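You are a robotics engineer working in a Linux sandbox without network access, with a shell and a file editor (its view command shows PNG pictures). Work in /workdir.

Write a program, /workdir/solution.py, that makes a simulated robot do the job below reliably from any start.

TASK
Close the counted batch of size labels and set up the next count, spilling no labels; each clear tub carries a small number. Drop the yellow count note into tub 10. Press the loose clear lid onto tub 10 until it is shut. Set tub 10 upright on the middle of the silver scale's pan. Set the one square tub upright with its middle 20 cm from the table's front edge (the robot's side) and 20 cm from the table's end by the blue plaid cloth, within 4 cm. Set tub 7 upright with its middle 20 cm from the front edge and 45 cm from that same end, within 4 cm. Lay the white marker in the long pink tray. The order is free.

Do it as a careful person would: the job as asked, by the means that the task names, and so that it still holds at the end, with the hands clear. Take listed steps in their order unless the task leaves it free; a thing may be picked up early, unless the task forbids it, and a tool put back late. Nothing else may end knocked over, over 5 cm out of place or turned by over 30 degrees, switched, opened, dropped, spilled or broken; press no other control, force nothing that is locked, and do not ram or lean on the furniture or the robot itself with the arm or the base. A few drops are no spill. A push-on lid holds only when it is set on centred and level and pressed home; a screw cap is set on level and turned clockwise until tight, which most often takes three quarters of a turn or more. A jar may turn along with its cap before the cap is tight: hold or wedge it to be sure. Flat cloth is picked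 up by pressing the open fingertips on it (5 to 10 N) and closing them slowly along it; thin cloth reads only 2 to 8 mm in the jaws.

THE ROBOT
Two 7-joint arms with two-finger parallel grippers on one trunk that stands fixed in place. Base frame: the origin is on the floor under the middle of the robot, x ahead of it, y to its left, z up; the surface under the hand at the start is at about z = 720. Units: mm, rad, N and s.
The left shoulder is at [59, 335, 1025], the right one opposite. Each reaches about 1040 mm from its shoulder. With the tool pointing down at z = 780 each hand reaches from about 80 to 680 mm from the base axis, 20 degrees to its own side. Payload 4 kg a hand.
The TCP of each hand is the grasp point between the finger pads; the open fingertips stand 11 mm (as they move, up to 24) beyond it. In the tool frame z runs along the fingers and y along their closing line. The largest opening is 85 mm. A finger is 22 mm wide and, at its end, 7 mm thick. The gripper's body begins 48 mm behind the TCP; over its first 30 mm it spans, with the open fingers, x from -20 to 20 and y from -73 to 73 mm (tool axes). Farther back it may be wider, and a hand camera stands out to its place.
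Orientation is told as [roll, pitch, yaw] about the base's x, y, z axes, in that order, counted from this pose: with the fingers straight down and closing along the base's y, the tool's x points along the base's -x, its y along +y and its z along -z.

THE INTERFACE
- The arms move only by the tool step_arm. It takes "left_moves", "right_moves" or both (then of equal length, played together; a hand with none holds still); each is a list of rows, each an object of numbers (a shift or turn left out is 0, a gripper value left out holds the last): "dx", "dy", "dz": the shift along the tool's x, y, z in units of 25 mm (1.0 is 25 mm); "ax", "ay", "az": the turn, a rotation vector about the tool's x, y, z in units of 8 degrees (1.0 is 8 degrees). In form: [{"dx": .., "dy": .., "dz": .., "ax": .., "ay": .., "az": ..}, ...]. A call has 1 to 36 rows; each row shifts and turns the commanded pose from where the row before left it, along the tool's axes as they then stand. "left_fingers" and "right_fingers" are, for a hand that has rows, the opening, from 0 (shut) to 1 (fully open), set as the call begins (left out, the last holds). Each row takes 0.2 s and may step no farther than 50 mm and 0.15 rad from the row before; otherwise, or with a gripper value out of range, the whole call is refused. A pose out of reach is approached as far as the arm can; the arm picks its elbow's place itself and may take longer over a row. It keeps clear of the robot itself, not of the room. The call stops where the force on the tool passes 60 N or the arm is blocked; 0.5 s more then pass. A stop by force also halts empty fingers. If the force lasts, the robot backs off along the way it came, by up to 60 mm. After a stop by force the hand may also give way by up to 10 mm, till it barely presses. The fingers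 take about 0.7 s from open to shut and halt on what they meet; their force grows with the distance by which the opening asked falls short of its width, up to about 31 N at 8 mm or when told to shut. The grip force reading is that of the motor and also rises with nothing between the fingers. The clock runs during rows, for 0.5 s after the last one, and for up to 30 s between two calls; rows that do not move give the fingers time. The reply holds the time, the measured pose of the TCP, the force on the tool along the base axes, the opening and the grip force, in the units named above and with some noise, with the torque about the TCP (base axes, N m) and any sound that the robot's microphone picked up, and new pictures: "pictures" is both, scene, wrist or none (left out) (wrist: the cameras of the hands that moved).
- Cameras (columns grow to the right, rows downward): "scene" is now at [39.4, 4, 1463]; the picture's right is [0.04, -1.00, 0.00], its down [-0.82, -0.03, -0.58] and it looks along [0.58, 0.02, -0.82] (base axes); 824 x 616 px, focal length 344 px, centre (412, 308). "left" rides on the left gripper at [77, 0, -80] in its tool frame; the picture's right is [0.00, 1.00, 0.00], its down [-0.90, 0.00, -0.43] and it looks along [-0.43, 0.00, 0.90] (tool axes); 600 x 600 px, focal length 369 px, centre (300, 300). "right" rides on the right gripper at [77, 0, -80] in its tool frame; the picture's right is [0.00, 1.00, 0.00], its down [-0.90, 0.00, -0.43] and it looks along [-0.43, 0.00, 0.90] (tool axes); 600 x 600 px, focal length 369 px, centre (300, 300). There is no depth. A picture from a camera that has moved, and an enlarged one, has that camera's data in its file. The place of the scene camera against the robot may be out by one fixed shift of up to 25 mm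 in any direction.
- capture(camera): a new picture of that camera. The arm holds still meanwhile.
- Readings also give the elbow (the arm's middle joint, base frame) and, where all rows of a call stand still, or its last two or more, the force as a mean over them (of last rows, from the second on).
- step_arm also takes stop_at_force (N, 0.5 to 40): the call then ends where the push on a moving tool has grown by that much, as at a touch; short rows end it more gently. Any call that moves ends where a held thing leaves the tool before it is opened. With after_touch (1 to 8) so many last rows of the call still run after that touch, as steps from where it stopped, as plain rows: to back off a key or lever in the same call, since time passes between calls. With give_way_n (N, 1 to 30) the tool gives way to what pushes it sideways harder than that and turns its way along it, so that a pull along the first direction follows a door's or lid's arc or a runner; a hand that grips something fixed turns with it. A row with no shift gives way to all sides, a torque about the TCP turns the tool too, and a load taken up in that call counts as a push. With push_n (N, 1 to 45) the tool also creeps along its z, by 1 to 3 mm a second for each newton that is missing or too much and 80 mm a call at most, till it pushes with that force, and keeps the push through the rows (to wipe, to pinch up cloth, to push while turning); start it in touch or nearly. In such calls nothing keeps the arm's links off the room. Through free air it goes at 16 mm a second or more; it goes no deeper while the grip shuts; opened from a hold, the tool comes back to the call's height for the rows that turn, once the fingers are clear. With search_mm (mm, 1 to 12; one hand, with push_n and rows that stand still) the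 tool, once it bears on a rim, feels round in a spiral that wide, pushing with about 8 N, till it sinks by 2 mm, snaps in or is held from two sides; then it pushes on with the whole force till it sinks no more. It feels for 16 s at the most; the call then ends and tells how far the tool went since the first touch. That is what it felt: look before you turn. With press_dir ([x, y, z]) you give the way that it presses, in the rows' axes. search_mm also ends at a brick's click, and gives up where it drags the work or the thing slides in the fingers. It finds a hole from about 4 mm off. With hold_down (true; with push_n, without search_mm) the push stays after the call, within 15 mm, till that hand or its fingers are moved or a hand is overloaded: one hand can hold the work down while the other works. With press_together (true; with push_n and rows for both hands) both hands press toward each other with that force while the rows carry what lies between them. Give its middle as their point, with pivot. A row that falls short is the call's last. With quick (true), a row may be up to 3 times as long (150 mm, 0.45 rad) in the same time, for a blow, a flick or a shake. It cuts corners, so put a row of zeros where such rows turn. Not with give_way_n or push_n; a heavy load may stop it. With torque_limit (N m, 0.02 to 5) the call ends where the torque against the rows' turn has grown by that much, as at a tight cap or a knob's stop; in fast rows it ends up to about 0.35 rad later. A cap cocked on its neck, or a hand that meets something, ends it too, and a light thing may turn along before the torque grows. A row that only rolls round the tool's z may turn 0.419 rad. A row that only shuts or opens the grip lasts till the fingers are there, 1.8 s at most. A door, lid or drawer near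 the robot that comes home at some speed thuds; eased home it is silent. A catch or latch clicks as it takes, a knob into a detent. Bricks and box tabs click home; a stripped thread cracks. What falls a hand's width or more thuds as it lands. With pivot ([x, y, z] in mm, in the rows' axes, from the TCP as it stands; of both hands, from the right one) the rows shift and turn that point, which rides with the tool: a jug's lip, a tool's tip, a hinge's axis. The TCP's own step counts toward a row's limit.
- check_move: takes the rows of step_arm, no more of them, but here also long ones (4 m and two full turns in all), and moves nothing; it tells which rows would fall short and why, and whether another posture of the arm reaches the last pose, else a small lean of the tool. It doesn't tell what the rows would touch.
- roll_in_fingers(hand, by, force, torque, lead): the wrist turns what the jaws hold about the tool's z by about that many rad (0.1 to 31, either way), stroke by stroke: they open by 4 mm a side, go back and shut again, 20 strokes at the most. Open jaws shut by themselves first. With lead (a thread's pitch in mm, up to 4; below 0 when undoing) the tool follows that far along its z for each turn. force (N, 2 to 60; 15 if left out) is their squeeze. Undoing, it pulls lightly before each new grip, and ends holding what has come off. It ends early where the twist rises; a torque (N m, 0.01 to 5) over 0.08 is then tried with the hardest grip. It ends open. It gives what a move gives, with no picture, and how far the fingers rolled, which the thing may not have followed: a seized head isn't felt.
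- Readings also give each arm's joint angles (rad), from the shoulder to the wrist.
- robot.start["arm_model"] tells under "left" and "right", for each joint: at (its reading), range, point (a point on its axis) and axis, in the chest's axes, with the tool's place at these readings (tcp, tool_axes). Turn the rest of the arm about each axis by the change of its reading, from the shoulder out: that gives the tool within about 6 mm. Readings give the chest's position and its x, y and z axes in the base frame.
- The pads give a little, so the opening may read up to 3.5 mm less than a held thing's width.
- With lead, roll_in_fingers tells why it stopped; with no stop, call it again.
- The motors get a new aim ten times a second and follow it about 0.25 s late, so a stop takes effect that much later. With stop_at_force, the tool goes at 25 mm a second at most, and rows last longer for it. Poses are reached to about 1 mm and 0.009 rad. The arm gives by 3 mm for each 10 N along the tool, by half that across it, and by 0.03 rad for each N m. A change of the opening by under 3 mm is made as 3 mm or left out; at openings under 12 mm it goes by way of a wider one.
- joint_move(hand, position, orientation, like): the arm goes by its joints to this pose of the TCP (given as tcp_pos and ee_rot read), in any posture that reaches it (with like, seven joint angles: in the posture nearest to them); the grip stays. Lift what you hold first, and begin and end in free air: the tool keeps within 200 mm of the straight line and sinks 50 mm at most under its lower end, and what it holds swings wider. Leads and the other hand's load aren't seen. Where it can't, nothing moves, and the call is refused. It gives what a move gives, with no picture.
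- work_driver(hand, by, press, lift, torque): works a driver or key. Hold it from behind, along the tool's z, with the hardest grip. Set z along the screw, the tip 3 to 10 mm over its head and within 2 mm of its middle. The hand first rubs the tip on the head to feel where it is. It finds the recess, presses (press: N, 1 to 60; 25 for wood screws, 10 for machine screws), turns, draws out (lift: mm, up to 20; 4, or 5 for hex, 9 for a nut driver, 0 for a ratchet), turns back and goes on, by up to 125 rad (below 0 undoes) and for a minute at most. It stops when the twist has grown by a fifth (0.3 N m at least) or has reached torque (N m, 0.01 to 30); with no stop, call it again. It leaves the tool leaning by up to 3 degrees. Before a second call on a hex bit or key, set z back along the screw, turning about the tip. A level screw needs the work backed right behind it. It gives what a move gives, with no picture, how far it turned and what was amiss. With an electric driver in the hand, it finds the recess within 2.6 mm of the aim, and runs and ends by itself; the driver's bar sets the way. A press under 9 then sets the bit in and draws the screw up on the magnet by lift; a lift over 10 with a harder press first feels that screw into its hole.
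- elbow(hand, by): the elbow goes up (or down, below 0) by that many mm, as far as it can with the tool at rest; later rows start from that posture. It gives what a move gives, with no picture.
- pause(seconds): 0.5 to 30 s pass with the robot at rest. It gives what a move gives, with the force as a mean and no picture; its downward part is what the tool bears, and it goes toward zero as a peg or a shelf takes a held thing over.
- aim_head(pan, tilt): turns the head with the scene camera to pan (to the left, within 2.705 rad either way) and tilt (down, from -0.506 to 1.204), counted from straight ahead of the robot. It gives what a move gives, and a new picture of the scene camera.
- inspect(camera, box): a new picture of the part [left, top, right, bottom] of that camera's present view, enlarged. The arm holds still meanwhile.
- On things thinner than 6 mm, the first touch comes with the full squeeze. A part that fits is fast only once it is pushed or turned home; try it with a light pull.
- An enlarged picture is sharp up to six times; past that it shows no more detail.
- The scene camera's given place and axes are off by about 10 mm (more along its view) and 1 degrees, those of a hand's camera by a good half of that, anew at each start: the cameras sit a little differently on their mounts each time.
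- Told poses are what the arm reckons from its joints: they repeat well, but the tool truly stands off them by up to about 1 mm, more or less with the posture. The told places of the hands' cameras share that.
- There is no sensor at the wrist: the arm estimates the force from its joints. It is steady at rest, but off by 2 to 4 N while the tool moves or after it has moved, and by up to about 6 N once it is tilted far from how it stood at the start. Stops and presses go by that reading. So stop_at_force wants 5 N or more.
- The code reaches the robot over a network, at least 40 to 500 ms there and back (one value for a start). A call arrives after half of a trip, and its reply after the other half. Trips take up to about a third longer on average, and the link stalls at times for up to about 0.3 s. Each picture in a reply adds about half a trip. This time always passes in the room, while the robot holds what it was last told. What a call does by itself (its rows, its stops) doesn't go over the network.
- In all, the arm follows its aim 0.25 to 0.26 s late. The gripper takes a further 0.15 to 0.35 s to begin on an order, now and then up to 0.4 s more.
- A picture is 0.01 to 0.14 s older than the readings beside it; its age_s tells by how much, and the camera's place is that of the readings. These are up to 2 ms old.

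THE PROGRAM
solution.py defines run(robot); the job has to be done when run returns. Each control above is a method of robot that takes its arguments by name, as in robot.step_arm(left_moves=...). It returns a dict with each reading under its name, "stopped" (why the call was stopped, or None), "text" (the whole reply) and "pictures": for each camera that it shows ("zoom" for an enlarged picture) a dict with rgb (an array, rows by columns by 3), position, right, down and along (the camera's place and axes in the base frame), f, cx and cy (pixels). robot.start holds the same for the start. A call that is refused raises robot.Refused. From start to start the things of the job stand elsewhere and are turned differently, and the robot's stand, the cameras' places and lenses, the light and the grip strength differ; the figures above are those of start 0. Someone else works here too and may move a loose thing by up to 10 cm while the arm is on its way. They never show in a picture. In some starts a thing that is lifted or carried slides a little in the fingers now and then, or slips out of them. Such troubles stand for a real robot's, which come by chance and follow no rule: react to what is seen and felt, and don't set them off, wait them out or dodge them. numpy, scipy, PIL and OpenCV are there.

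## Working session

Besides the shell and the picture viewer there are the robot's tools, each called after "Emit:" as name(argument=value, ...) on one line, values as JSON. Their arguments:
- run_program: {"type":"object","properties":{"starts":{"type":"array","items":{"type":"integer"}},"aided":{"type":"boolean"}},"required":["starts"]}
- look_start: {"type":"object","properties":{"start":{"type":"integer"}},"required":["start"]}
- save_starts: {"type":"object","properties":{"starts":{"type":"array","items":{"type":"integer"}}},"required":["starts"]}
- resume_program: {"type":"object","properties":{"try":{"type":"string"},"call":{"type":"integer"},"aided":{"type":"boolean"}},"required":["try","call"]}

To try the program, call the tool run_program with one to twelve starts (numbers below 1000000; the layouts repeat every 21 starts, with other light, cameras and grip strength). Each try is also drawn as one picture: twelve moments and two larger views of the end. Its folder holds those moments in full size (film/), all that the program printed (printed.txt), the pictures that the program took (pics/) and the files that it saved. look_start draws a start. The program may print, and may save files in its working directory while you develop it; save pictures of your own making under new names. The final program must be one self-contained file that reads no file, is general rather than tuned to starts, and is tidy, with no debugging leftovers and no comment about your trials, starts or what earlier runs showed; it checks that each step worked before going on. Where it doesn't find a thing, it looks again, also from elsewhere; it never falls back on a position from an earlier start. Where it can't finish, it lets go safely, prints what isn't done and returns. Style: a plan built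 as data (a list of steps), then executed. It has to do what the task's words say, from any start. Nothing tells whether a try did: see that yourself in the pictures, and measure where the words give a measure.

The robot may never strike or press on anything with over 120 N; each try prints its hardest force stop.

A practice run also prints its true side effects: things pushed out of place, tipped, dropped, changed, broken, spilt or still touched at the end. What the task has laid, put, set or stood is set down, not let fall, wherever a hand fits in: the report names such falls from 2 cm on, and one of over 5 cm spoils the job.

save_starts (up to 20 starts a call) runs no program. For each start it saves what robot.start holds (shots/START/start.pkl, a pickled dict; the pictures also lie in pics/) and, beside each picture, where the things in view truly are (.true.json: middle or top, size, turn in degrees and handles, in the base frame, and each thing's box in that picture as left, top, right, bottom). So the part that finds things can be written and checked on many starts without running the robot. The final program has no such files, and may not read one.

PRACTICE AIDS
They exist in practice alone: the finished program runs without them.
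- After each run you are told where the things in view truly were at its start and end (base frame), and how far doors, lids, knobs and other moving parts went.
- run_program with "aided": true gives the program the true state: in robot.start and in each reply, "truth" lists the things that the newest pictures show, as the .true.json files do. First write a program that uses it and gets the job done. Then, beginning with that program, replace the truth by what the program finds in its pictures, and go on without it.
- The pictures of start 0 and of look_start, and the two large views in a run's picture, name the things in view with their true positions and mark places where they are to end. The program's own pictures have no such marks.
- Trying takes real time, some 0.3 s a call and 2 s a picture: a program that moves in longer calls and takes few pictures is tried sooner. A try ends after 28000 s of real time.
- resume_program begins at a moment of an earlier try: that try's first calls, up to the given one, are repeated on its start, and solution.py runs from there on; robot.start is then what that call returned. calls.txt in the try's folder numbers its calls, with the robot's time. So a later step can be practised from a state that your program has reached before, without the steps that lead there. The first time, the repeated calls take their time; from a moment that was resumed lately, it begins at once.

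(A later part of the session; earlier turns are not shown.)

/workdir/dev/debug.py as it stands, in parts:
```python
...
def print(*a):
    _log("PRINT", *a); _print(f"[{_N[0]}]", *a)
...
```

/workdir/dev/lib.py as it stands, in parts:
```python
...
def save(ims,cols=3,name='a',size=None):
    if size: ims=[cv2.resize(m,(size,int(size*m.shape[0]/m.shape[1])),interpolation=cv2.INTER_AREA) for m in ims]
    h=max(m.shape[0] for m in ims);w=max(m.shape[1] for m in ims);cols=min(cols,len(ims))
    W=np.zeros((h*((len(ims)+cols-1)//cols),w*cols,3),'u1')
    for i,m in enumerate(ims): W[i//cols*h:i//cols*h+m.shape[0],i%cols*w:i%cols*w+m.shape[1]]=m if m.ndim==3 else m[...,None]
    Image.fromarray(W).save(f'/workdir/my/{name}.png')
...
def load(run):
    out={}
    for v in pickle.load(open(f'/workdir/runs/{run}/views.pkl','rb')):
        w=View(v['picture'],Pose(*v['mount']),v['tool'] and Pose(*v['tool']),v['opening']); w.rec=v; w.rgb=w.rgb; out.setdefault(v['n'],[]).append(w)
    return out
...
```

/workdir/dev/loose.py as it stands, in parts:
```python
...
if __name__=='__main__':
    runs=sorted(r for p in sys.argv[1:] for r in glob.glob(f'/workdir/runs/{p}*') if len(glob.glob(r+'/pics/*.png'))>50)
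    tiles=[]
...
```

View /workdir/my/ends104.png

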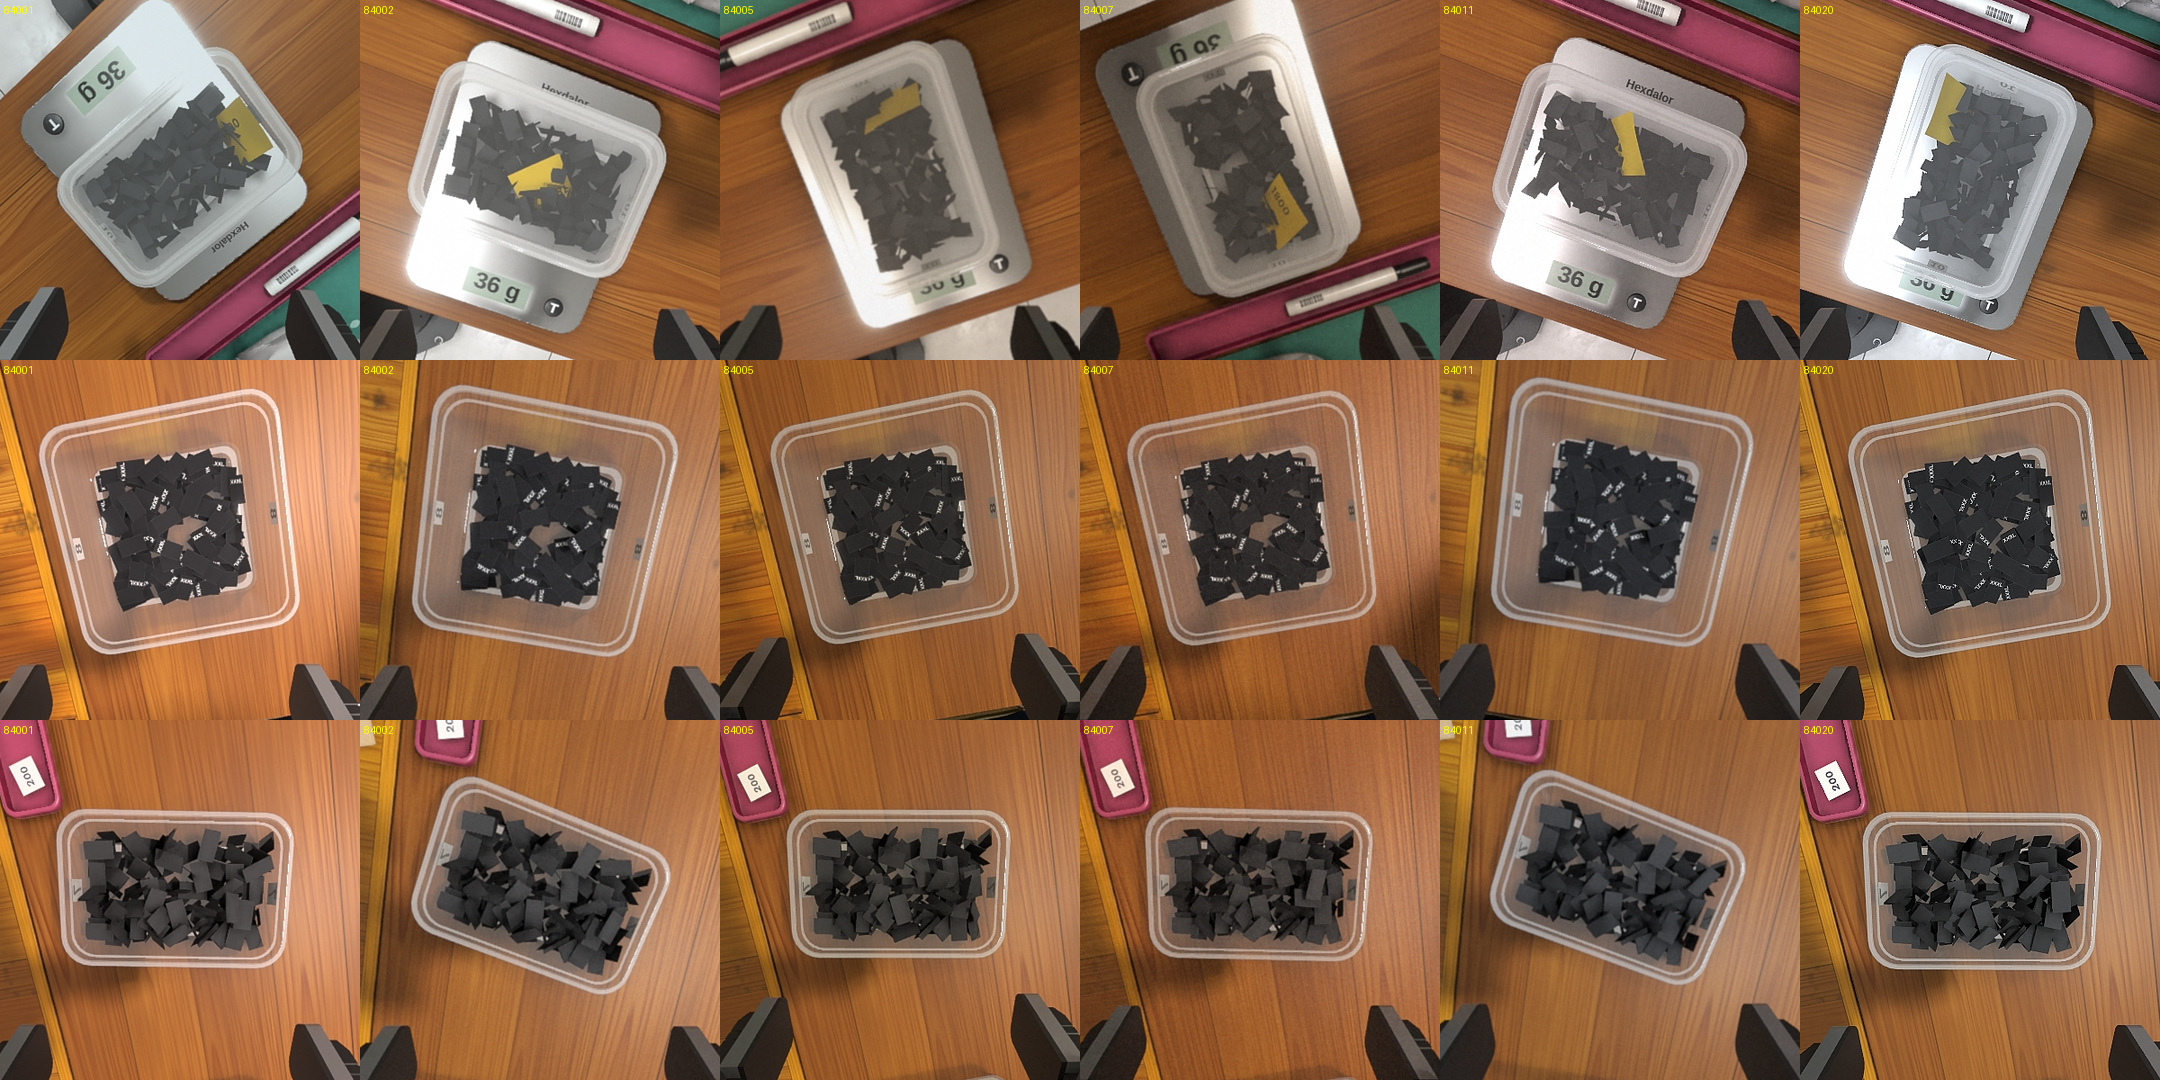

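View /workdir/my/loose104.png

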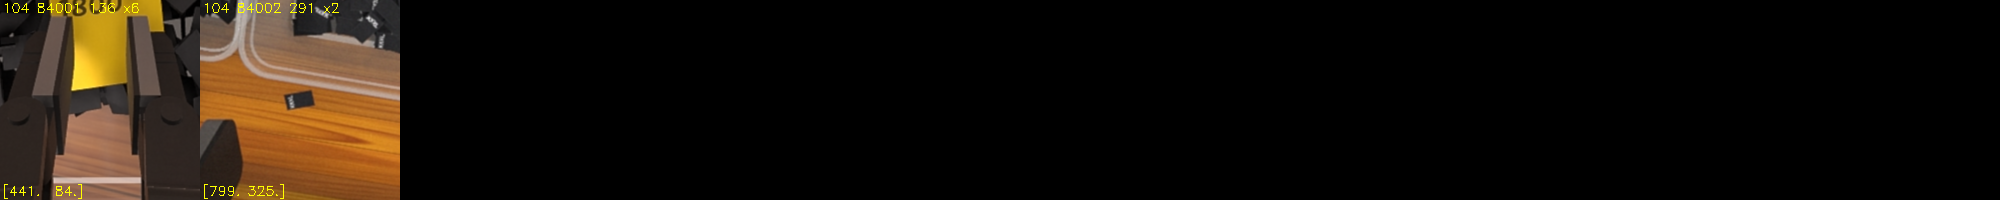

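```bash
cd /workdir && ls runs/104_start84001 runs/104_start84001/film && python3 -c "
from PIL import Image
import glob
for f in sorted(glob.glob('runs/104_start84001/film/*'))+['runs/104_start84001/film.png']:
    if f.endswith('png') or f.endswith('jpg'): print(f, Image.open(f).size)
"; cat dev/top.py
```

```text
runs/104_start84001:
calls.txt
film
film.png
pics
printed.txt
solution.py

runs/104_start84001/film:
00_0s.png
01_30s.png
02_59s.png
03_102s.png
04_134s.png
05_178s.png
06_219s.png
07_279s.png
08_351s.png
09_438s.png
10_544s.png
11_663s.png
runs/104_start84001/film/00_0s.png (640, 400)
runs/104_start84001/film/01_30s.png (640, 400)
runs/104_start84001/film/02_59s.png (640, 400)
runs/104_start84001/film/03_102s.png (640, 400)
runs/104_start84001/film/04_134s.png (640, 400)
runs/104_start84001/film/05_178s.png (640, 400)
runs/104_start84001/film/06_219s.png (640, 400)
runs/104_start84001/film/07_279s.png (640, 400)
runs/104_start84001/film/08_351s.png (640, 400)
runs/104_start84001/film/09_438s.png (640, 400)
runs/104_start84001/film/10_544s.png (640, 400)
runs/104_start84001/film/11_663s.png (640, 400)
runs/104_start84001/film.png (1280, 1000)
# top.py run x y half [from to]: every hand picture that sees this table spot, warped to a top view
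import sys,glob,json,cv2,numpy as np
run=glob.glob(f'/workdir/runs/{sys.argv[1]}*')[0]; x,y,H=map(float,sys.argv[2:5]); a,b=(map(int,sys.argv[5:7]) if len(sys.argv)>6 else (0,9999))
S=int(sys.argv[7]) if len(sys.argv)>7 else 250
u=np.linspace(H,-H,S); P=np.stack(np.broadcast_arrays(x+u[:,None],y+u[None,:],720.),-1)
out=[]
for f in sorted(glob.glob(run+'/pics/*.png')):
    n=int(f.split('/')[-1][:3])
    if 'zoom' in f or not a<=n<=b: continue
    j=json.load(open(f[:-4]+'.json')); d=P-j['position']; z=d@j['along']
    c=j['cx']+j['f']*(d@j['right'])/z; r=j['cy']+j['f']*(d@j['down'])/z
    im=cv2.imread(f); m=S//2
    if z[m,m]<0 or not(0<c[m,m]<im.shape[1] and 0<r[m,m]<im.shape[0]): continue
    w=cv2.remap(im,np.where(z>0,c,-9).astype('f4'),r.astype('f4'),cv2.INTER_LINEAR); cv2.putText(w,f.split('/')[-1][:5],(3,14),0,.5,(0,255,255),1); out.append(w)
C=2000//S
while len(out)%C: out.append(out[0]*0)
cv2.imwrite('/workdir/my/a.png',np.vstack([np.hstack(out[i:i+C]) for i in range(0,len(out),C)])); print(len(out))
```

View /workdir/runs/104_start84007/film.png

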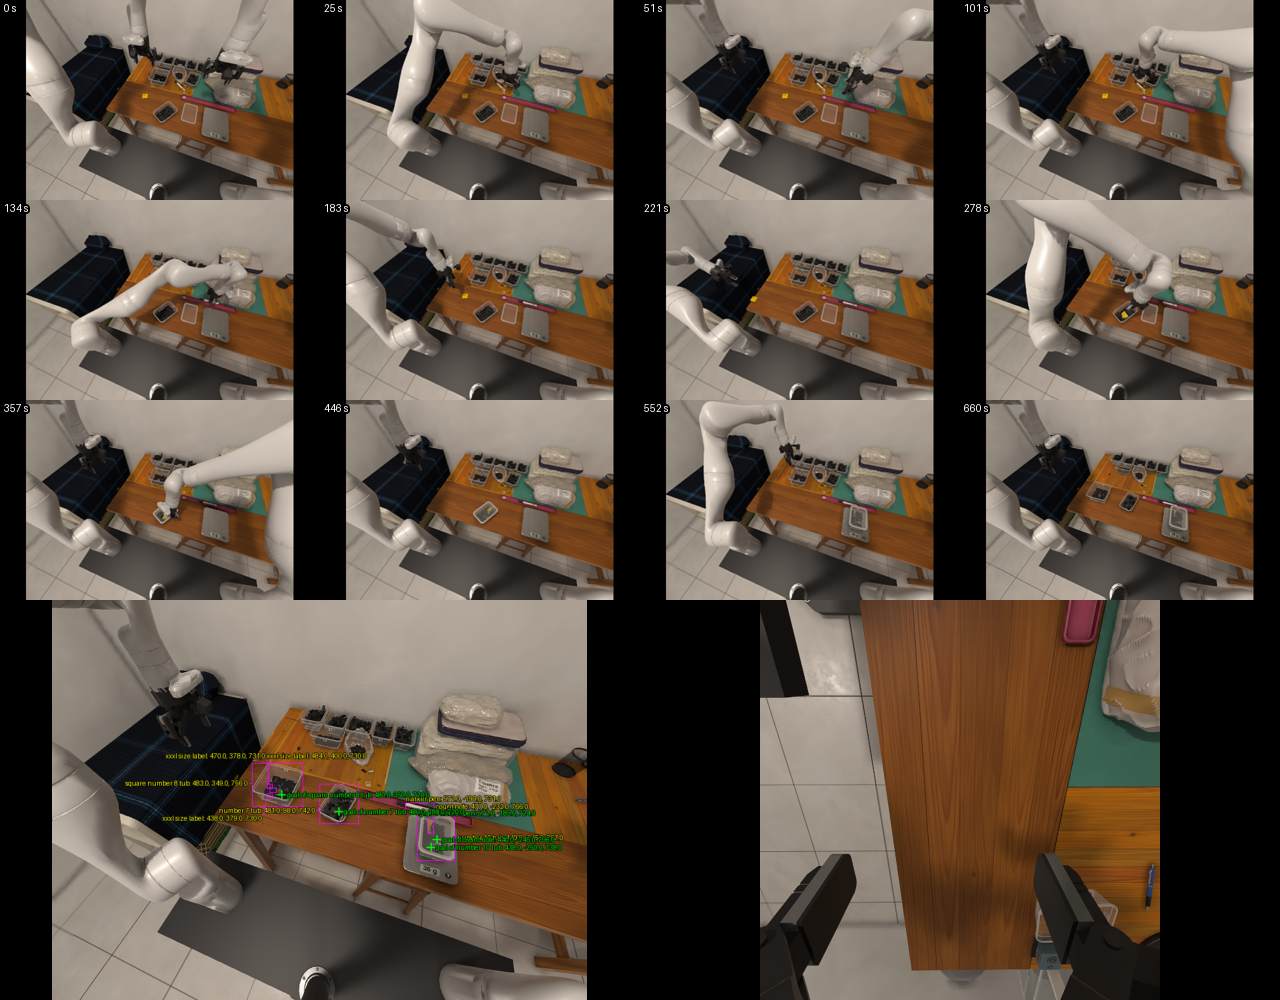

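```bash
cd /workdir && ls runs/104_start84001/pics | grep -v json | grep -E "scene" | tr '\n' ' '; echo; ls runs/104_start84001/pics | grep -v json | tail -22 | tr '\n' ' '; cat > dev/mosaic.py <<'E'
# mosaic.py prefix: top view of the table from the hand pictures taken after tub 7 was lifted -> my/a.png
import sys,glob,json,cv2,numpy as np
runs=sorted(sum((glob.glob(f'/workdir/runs/{p}*') for p in sys.argv[1:]),[]))
def warp(f,P):
    j=json.load(open(f[:-4]+'.json')); d=P-j['position']; z=d@j['along']
    c=j['cx']+j['f']*(d@j['right'])/z; r=j['cy']+j['f']*(d@j['down'])/z
    return cv2.remap(cv2.imread(f),np.where(z>0,c,-9).astype('f4'),r.astype('f4'),cv2.INTER_CUBIC)
xs=np.arange(950,290,-1.5); ys=np.arange(560,-440,-1.5)
P=np.stack(np.broadcast_arrays(xs[:,None],ys[None,:],720.),-1)
T=[]
for r in runs:
    fs=sorted(f for f in glob.glob(r+'/pics/*scene.png'))
    w=warp(fs[-1],P); cv2.putText(w,r[-5:]+' '+fs[-1].split('/')[-1][:3],(3,14),0,.5,(0,255,255),1); T.append(w)
while len(T)%3: T.append(T[0]*0)
cv2.imwrite('/workdir/my/a.png',np.vstack([np.hstack(T[i:i+3]) for i in range(0,len(T),3)]))
E
python3 dev/mosaic.py 104
```

```text
000_scene.png 
250_right.png 267_right.png 270_right.png 272_right.png 274_right.png 276_right.png 280_right.png 282_right.png 286_left.png 289_left.png 305_left.png 308_left.png 311_left.png 312_zoom.png 316_left.png 333_left.png 336_right.png 340_right.png 344_right.png 346_right.png 349_left.png 352_left.png 
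```

View /workdir/my/a.png

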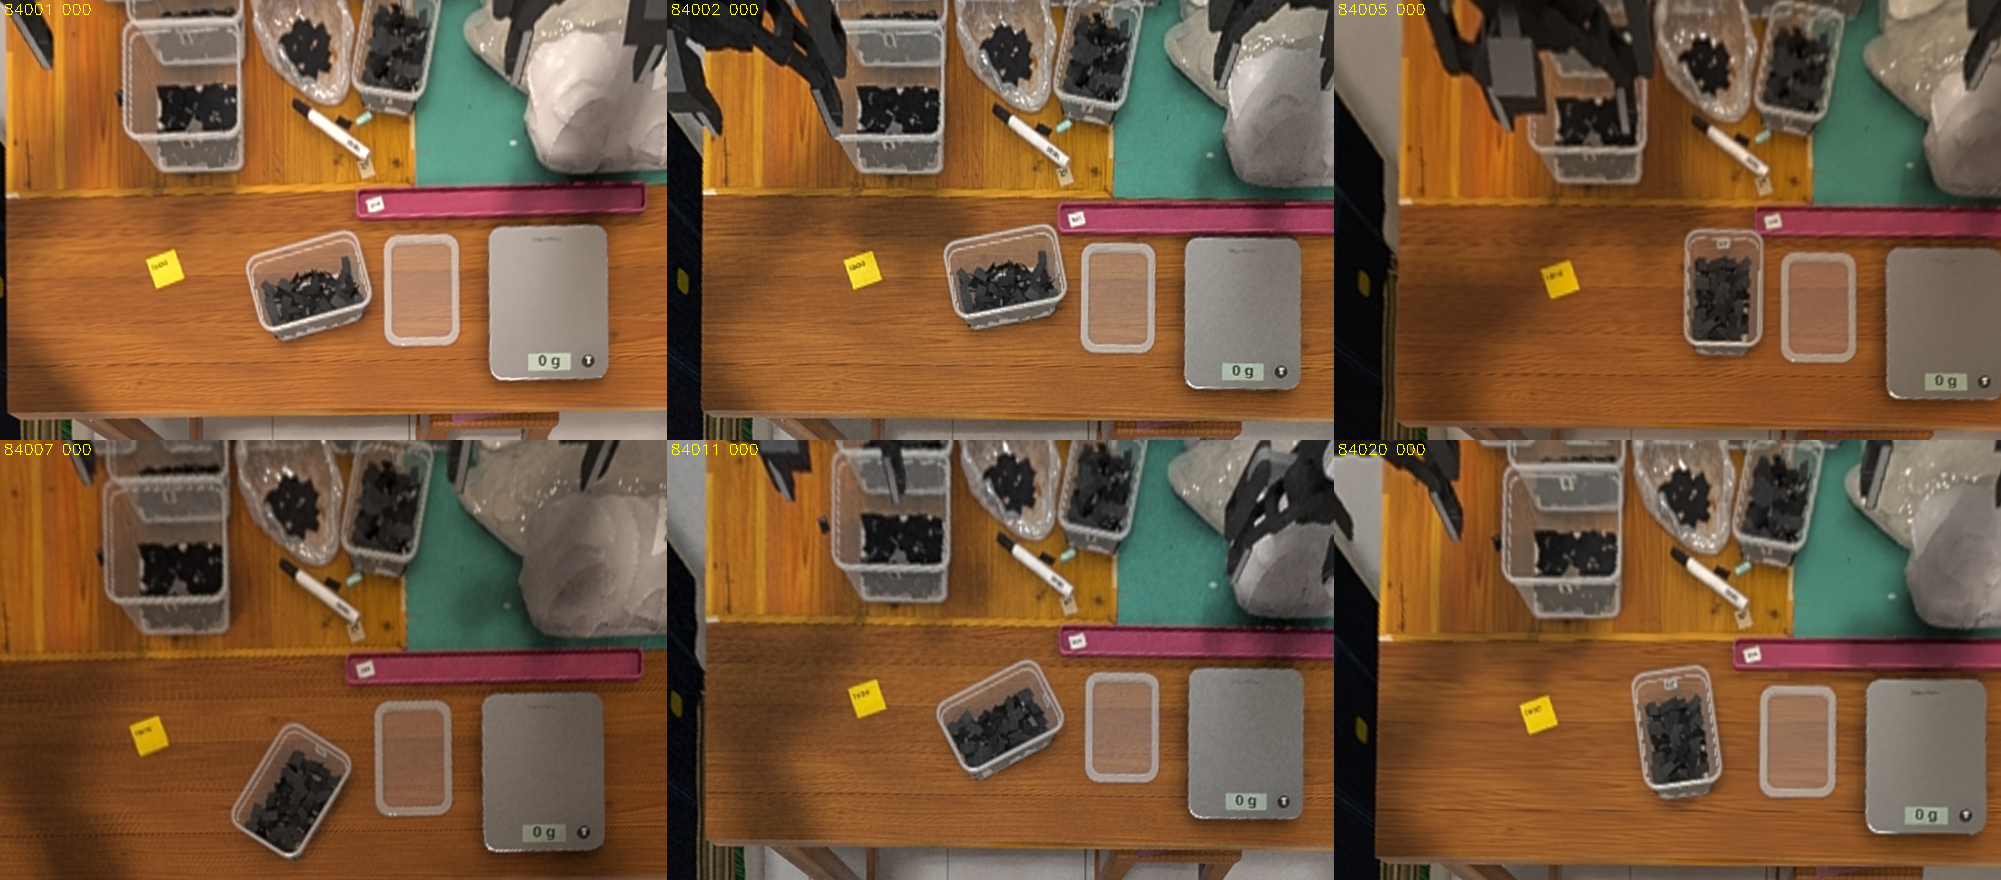

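```bash
cd /workdir && cat > dev/last.py <<'E'
# last.py prefix: the table in the last film frame of each try -> my/a.png
import sys,glob
from PIL import Image, ImageDraw
runs=sorted(sum((glob.glob(f'/workdir/runs/{p}*') for p in sys.argv[1:]),[]))
W,H=660,520
o=Image.new('RGB',(W*3,H*((len(runs)+2)//3)))
for i,r in enumerate(runs):
    f=sorted(glob.glob(r+'/film/*.png'))[-1]
    m=Image.open(f).convert('RGB').crop((210,90,474,298)).resize((W,H),Image.LANCZOS); ImageDraw.Draw(m).text((4,4),r[-5:],fill=(255,255,0)); o.paste(m,(i%3*W,i//3*H))
o.save('/workdir/my/a.png')
E
python3 dev/last.py 104
```

```text
(no output)
```

View /workdir/my/a.png

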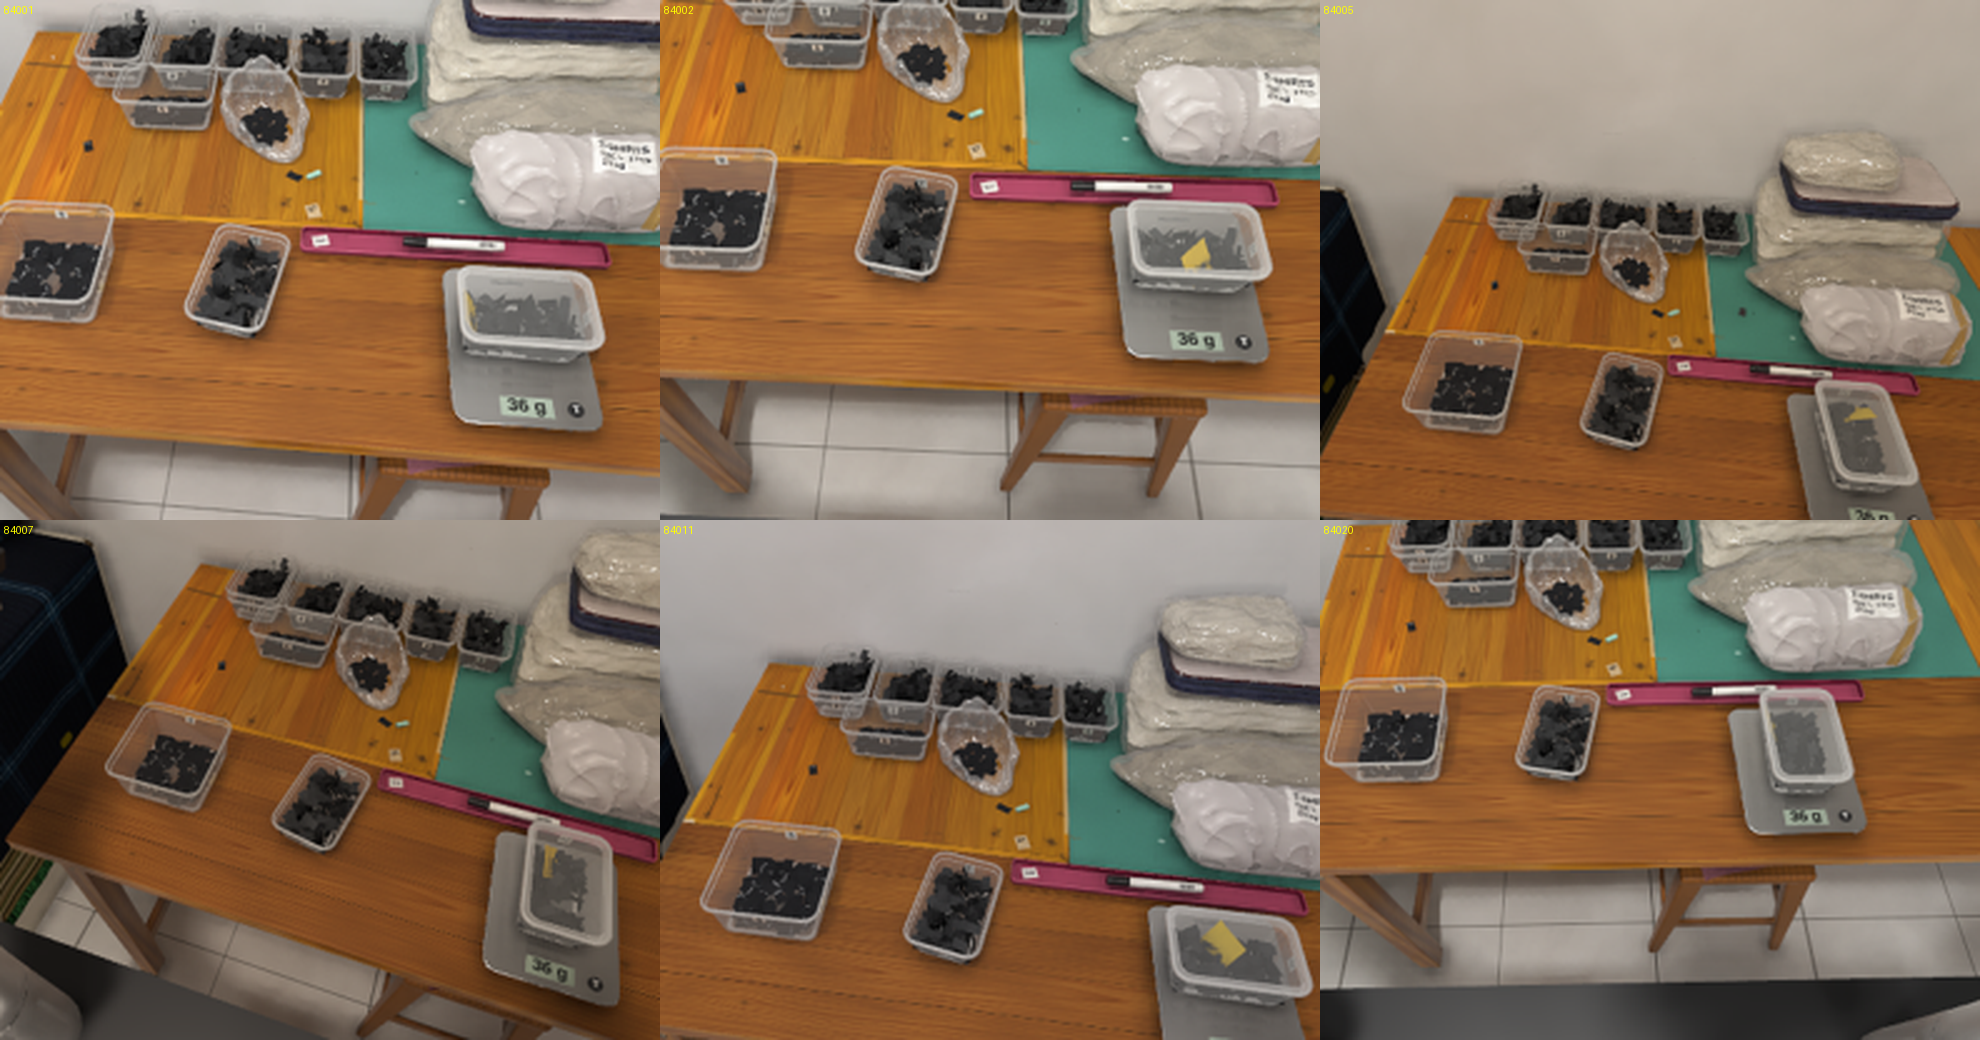

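```bash
cd /workdir && python3 dev/top.py 104_start84005 770 -250 90 0 9999 200 && cp my/a.png my/b.png && python3 - <<'E'
from PIL import Image
import glob
fs=sorted(glob.glob('/workdir/runs/104_start84005/film/*.png'))
o=Image.new('RGB',(4*480,3*360))
for i,f in enumerate(fs):
    o.paste(Image.open(f).convert('RGB').crop((330,180,430,255)).resize((480,360),Image.LANCZOS),(i%4*480,i//4*360))
o.save('/workdir/my/a.png'); print(fs)
E
```

```text
40
['/workdir/runs/104_start84005/film/00_0s.png', '/workdir/runs/104_start84005/film/01_25s.png', '/workdir/runs/104_start84005/film/02_53s.png', '/workdir/runs/104_start84005/film/03_102s.png', '/workdir/runs/104_start84005/film/04_130s.png', '/workdir/runs/104_start84005/film/05_168s.png', '/workdir/runs/104_start84005/film/06_205s.png', '/workdir/runs/104_start84005/film/07_260s.png', '/workdir/runs/104_start84005/film/08_327s.png', '/workdir/runs/104_start84005/film/09_413s.png', '/workdir/runs/104_start84005/film/10_515s.png', '/workdir/runs/104_start84005/film/11_622s.png']
```

View /workdir/my/b.png

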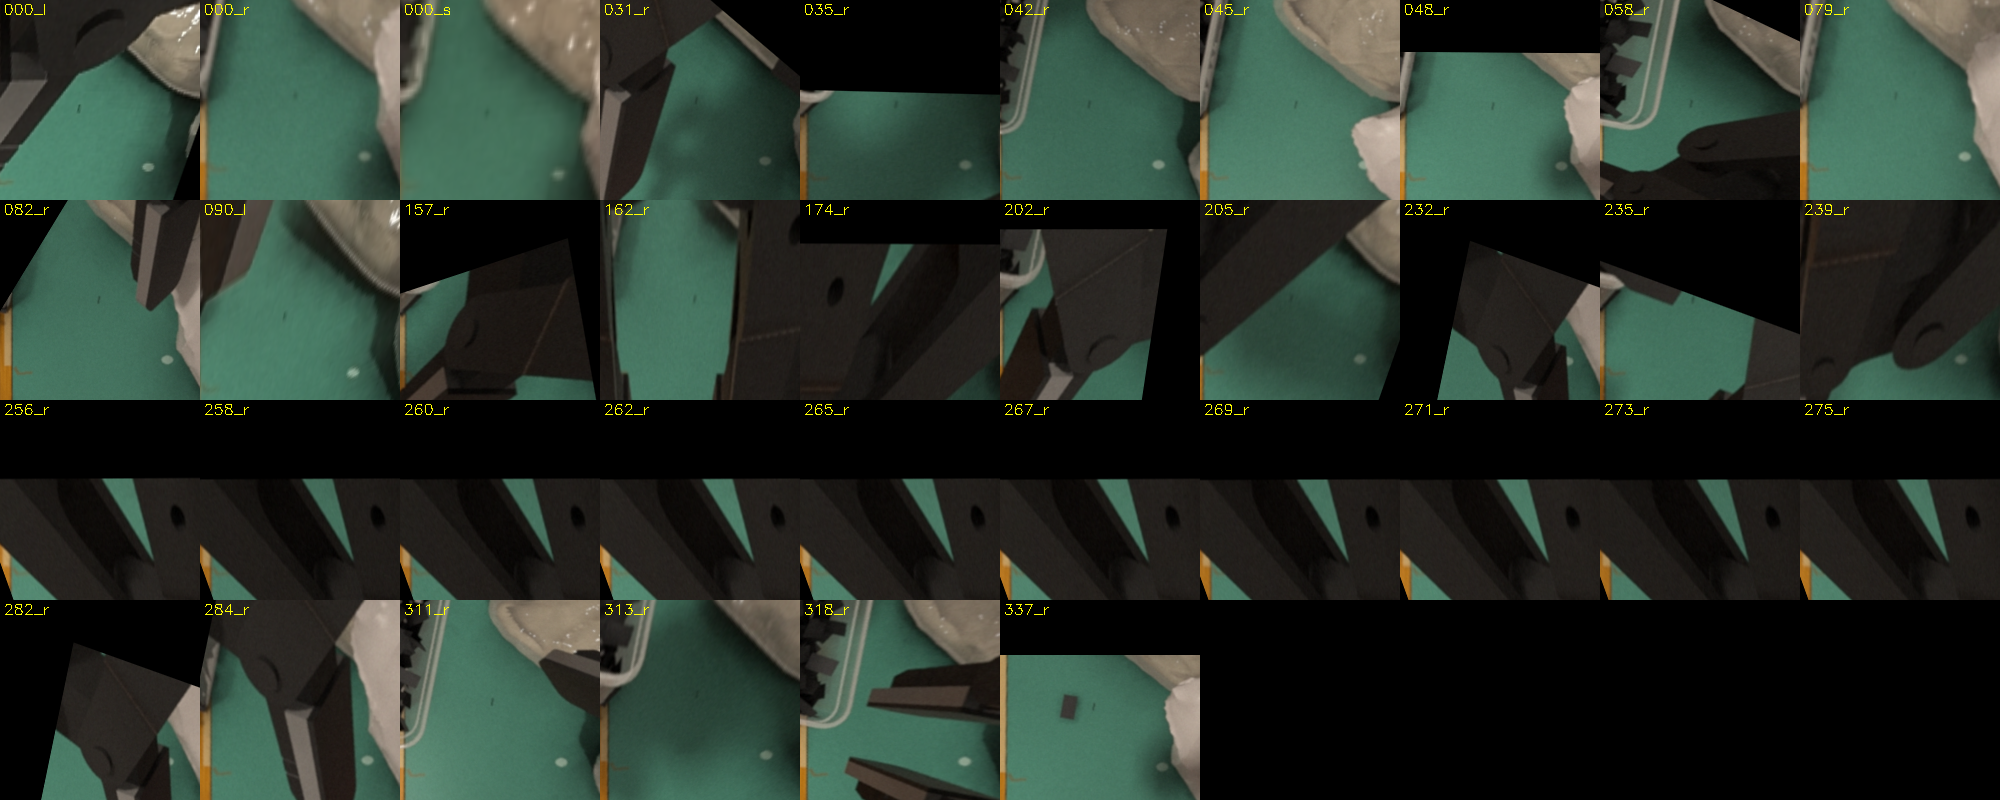

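View /workdir/my/a.png

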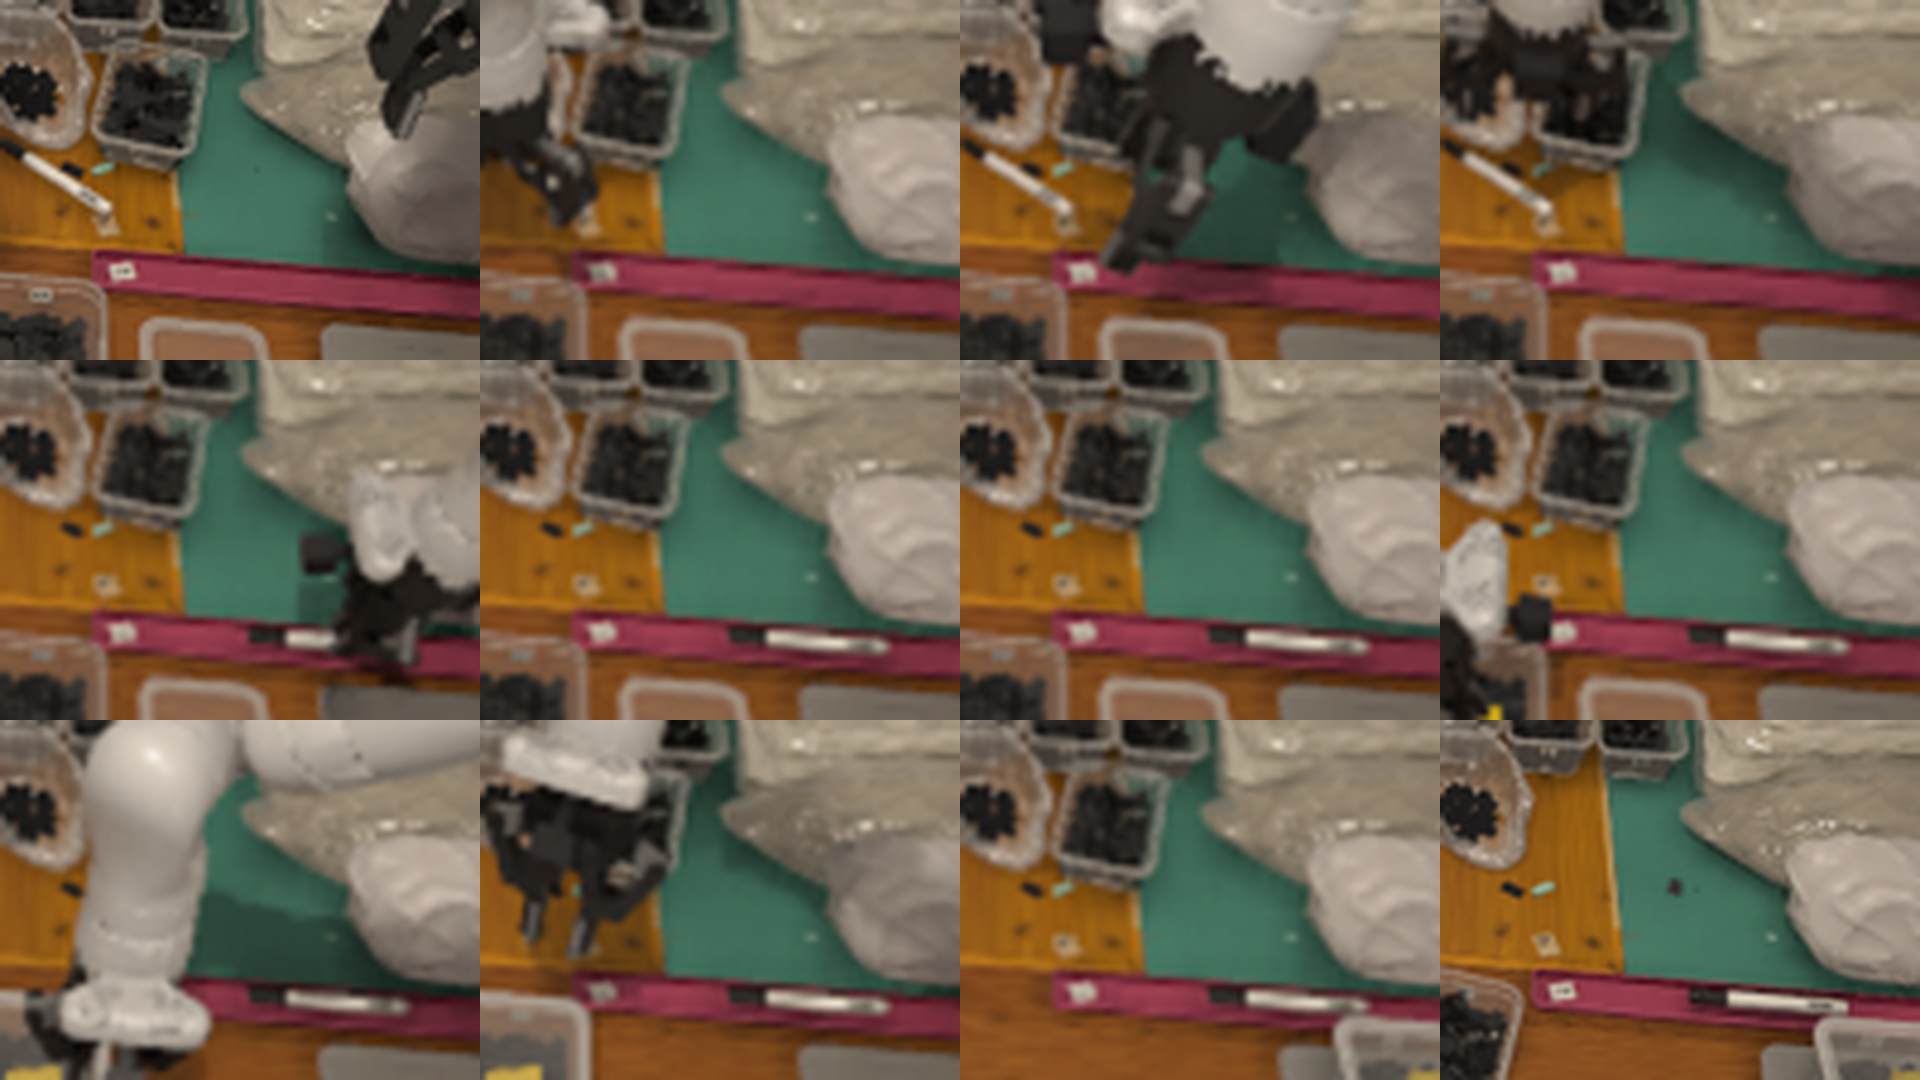

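```bash
cd /workdir && sed -n '305,345p' runs/104_start84005/calls.txt | cut -c1-260; python3 dev/last.py 103
```

```text
305 610.6 s joint_move
306 613.2 s joint_move
307 613.5 s capture
308 616.2 s joint_move
309 617.2 s step_arm
310 617.5 s capture
311 621.5 s joint_move
```

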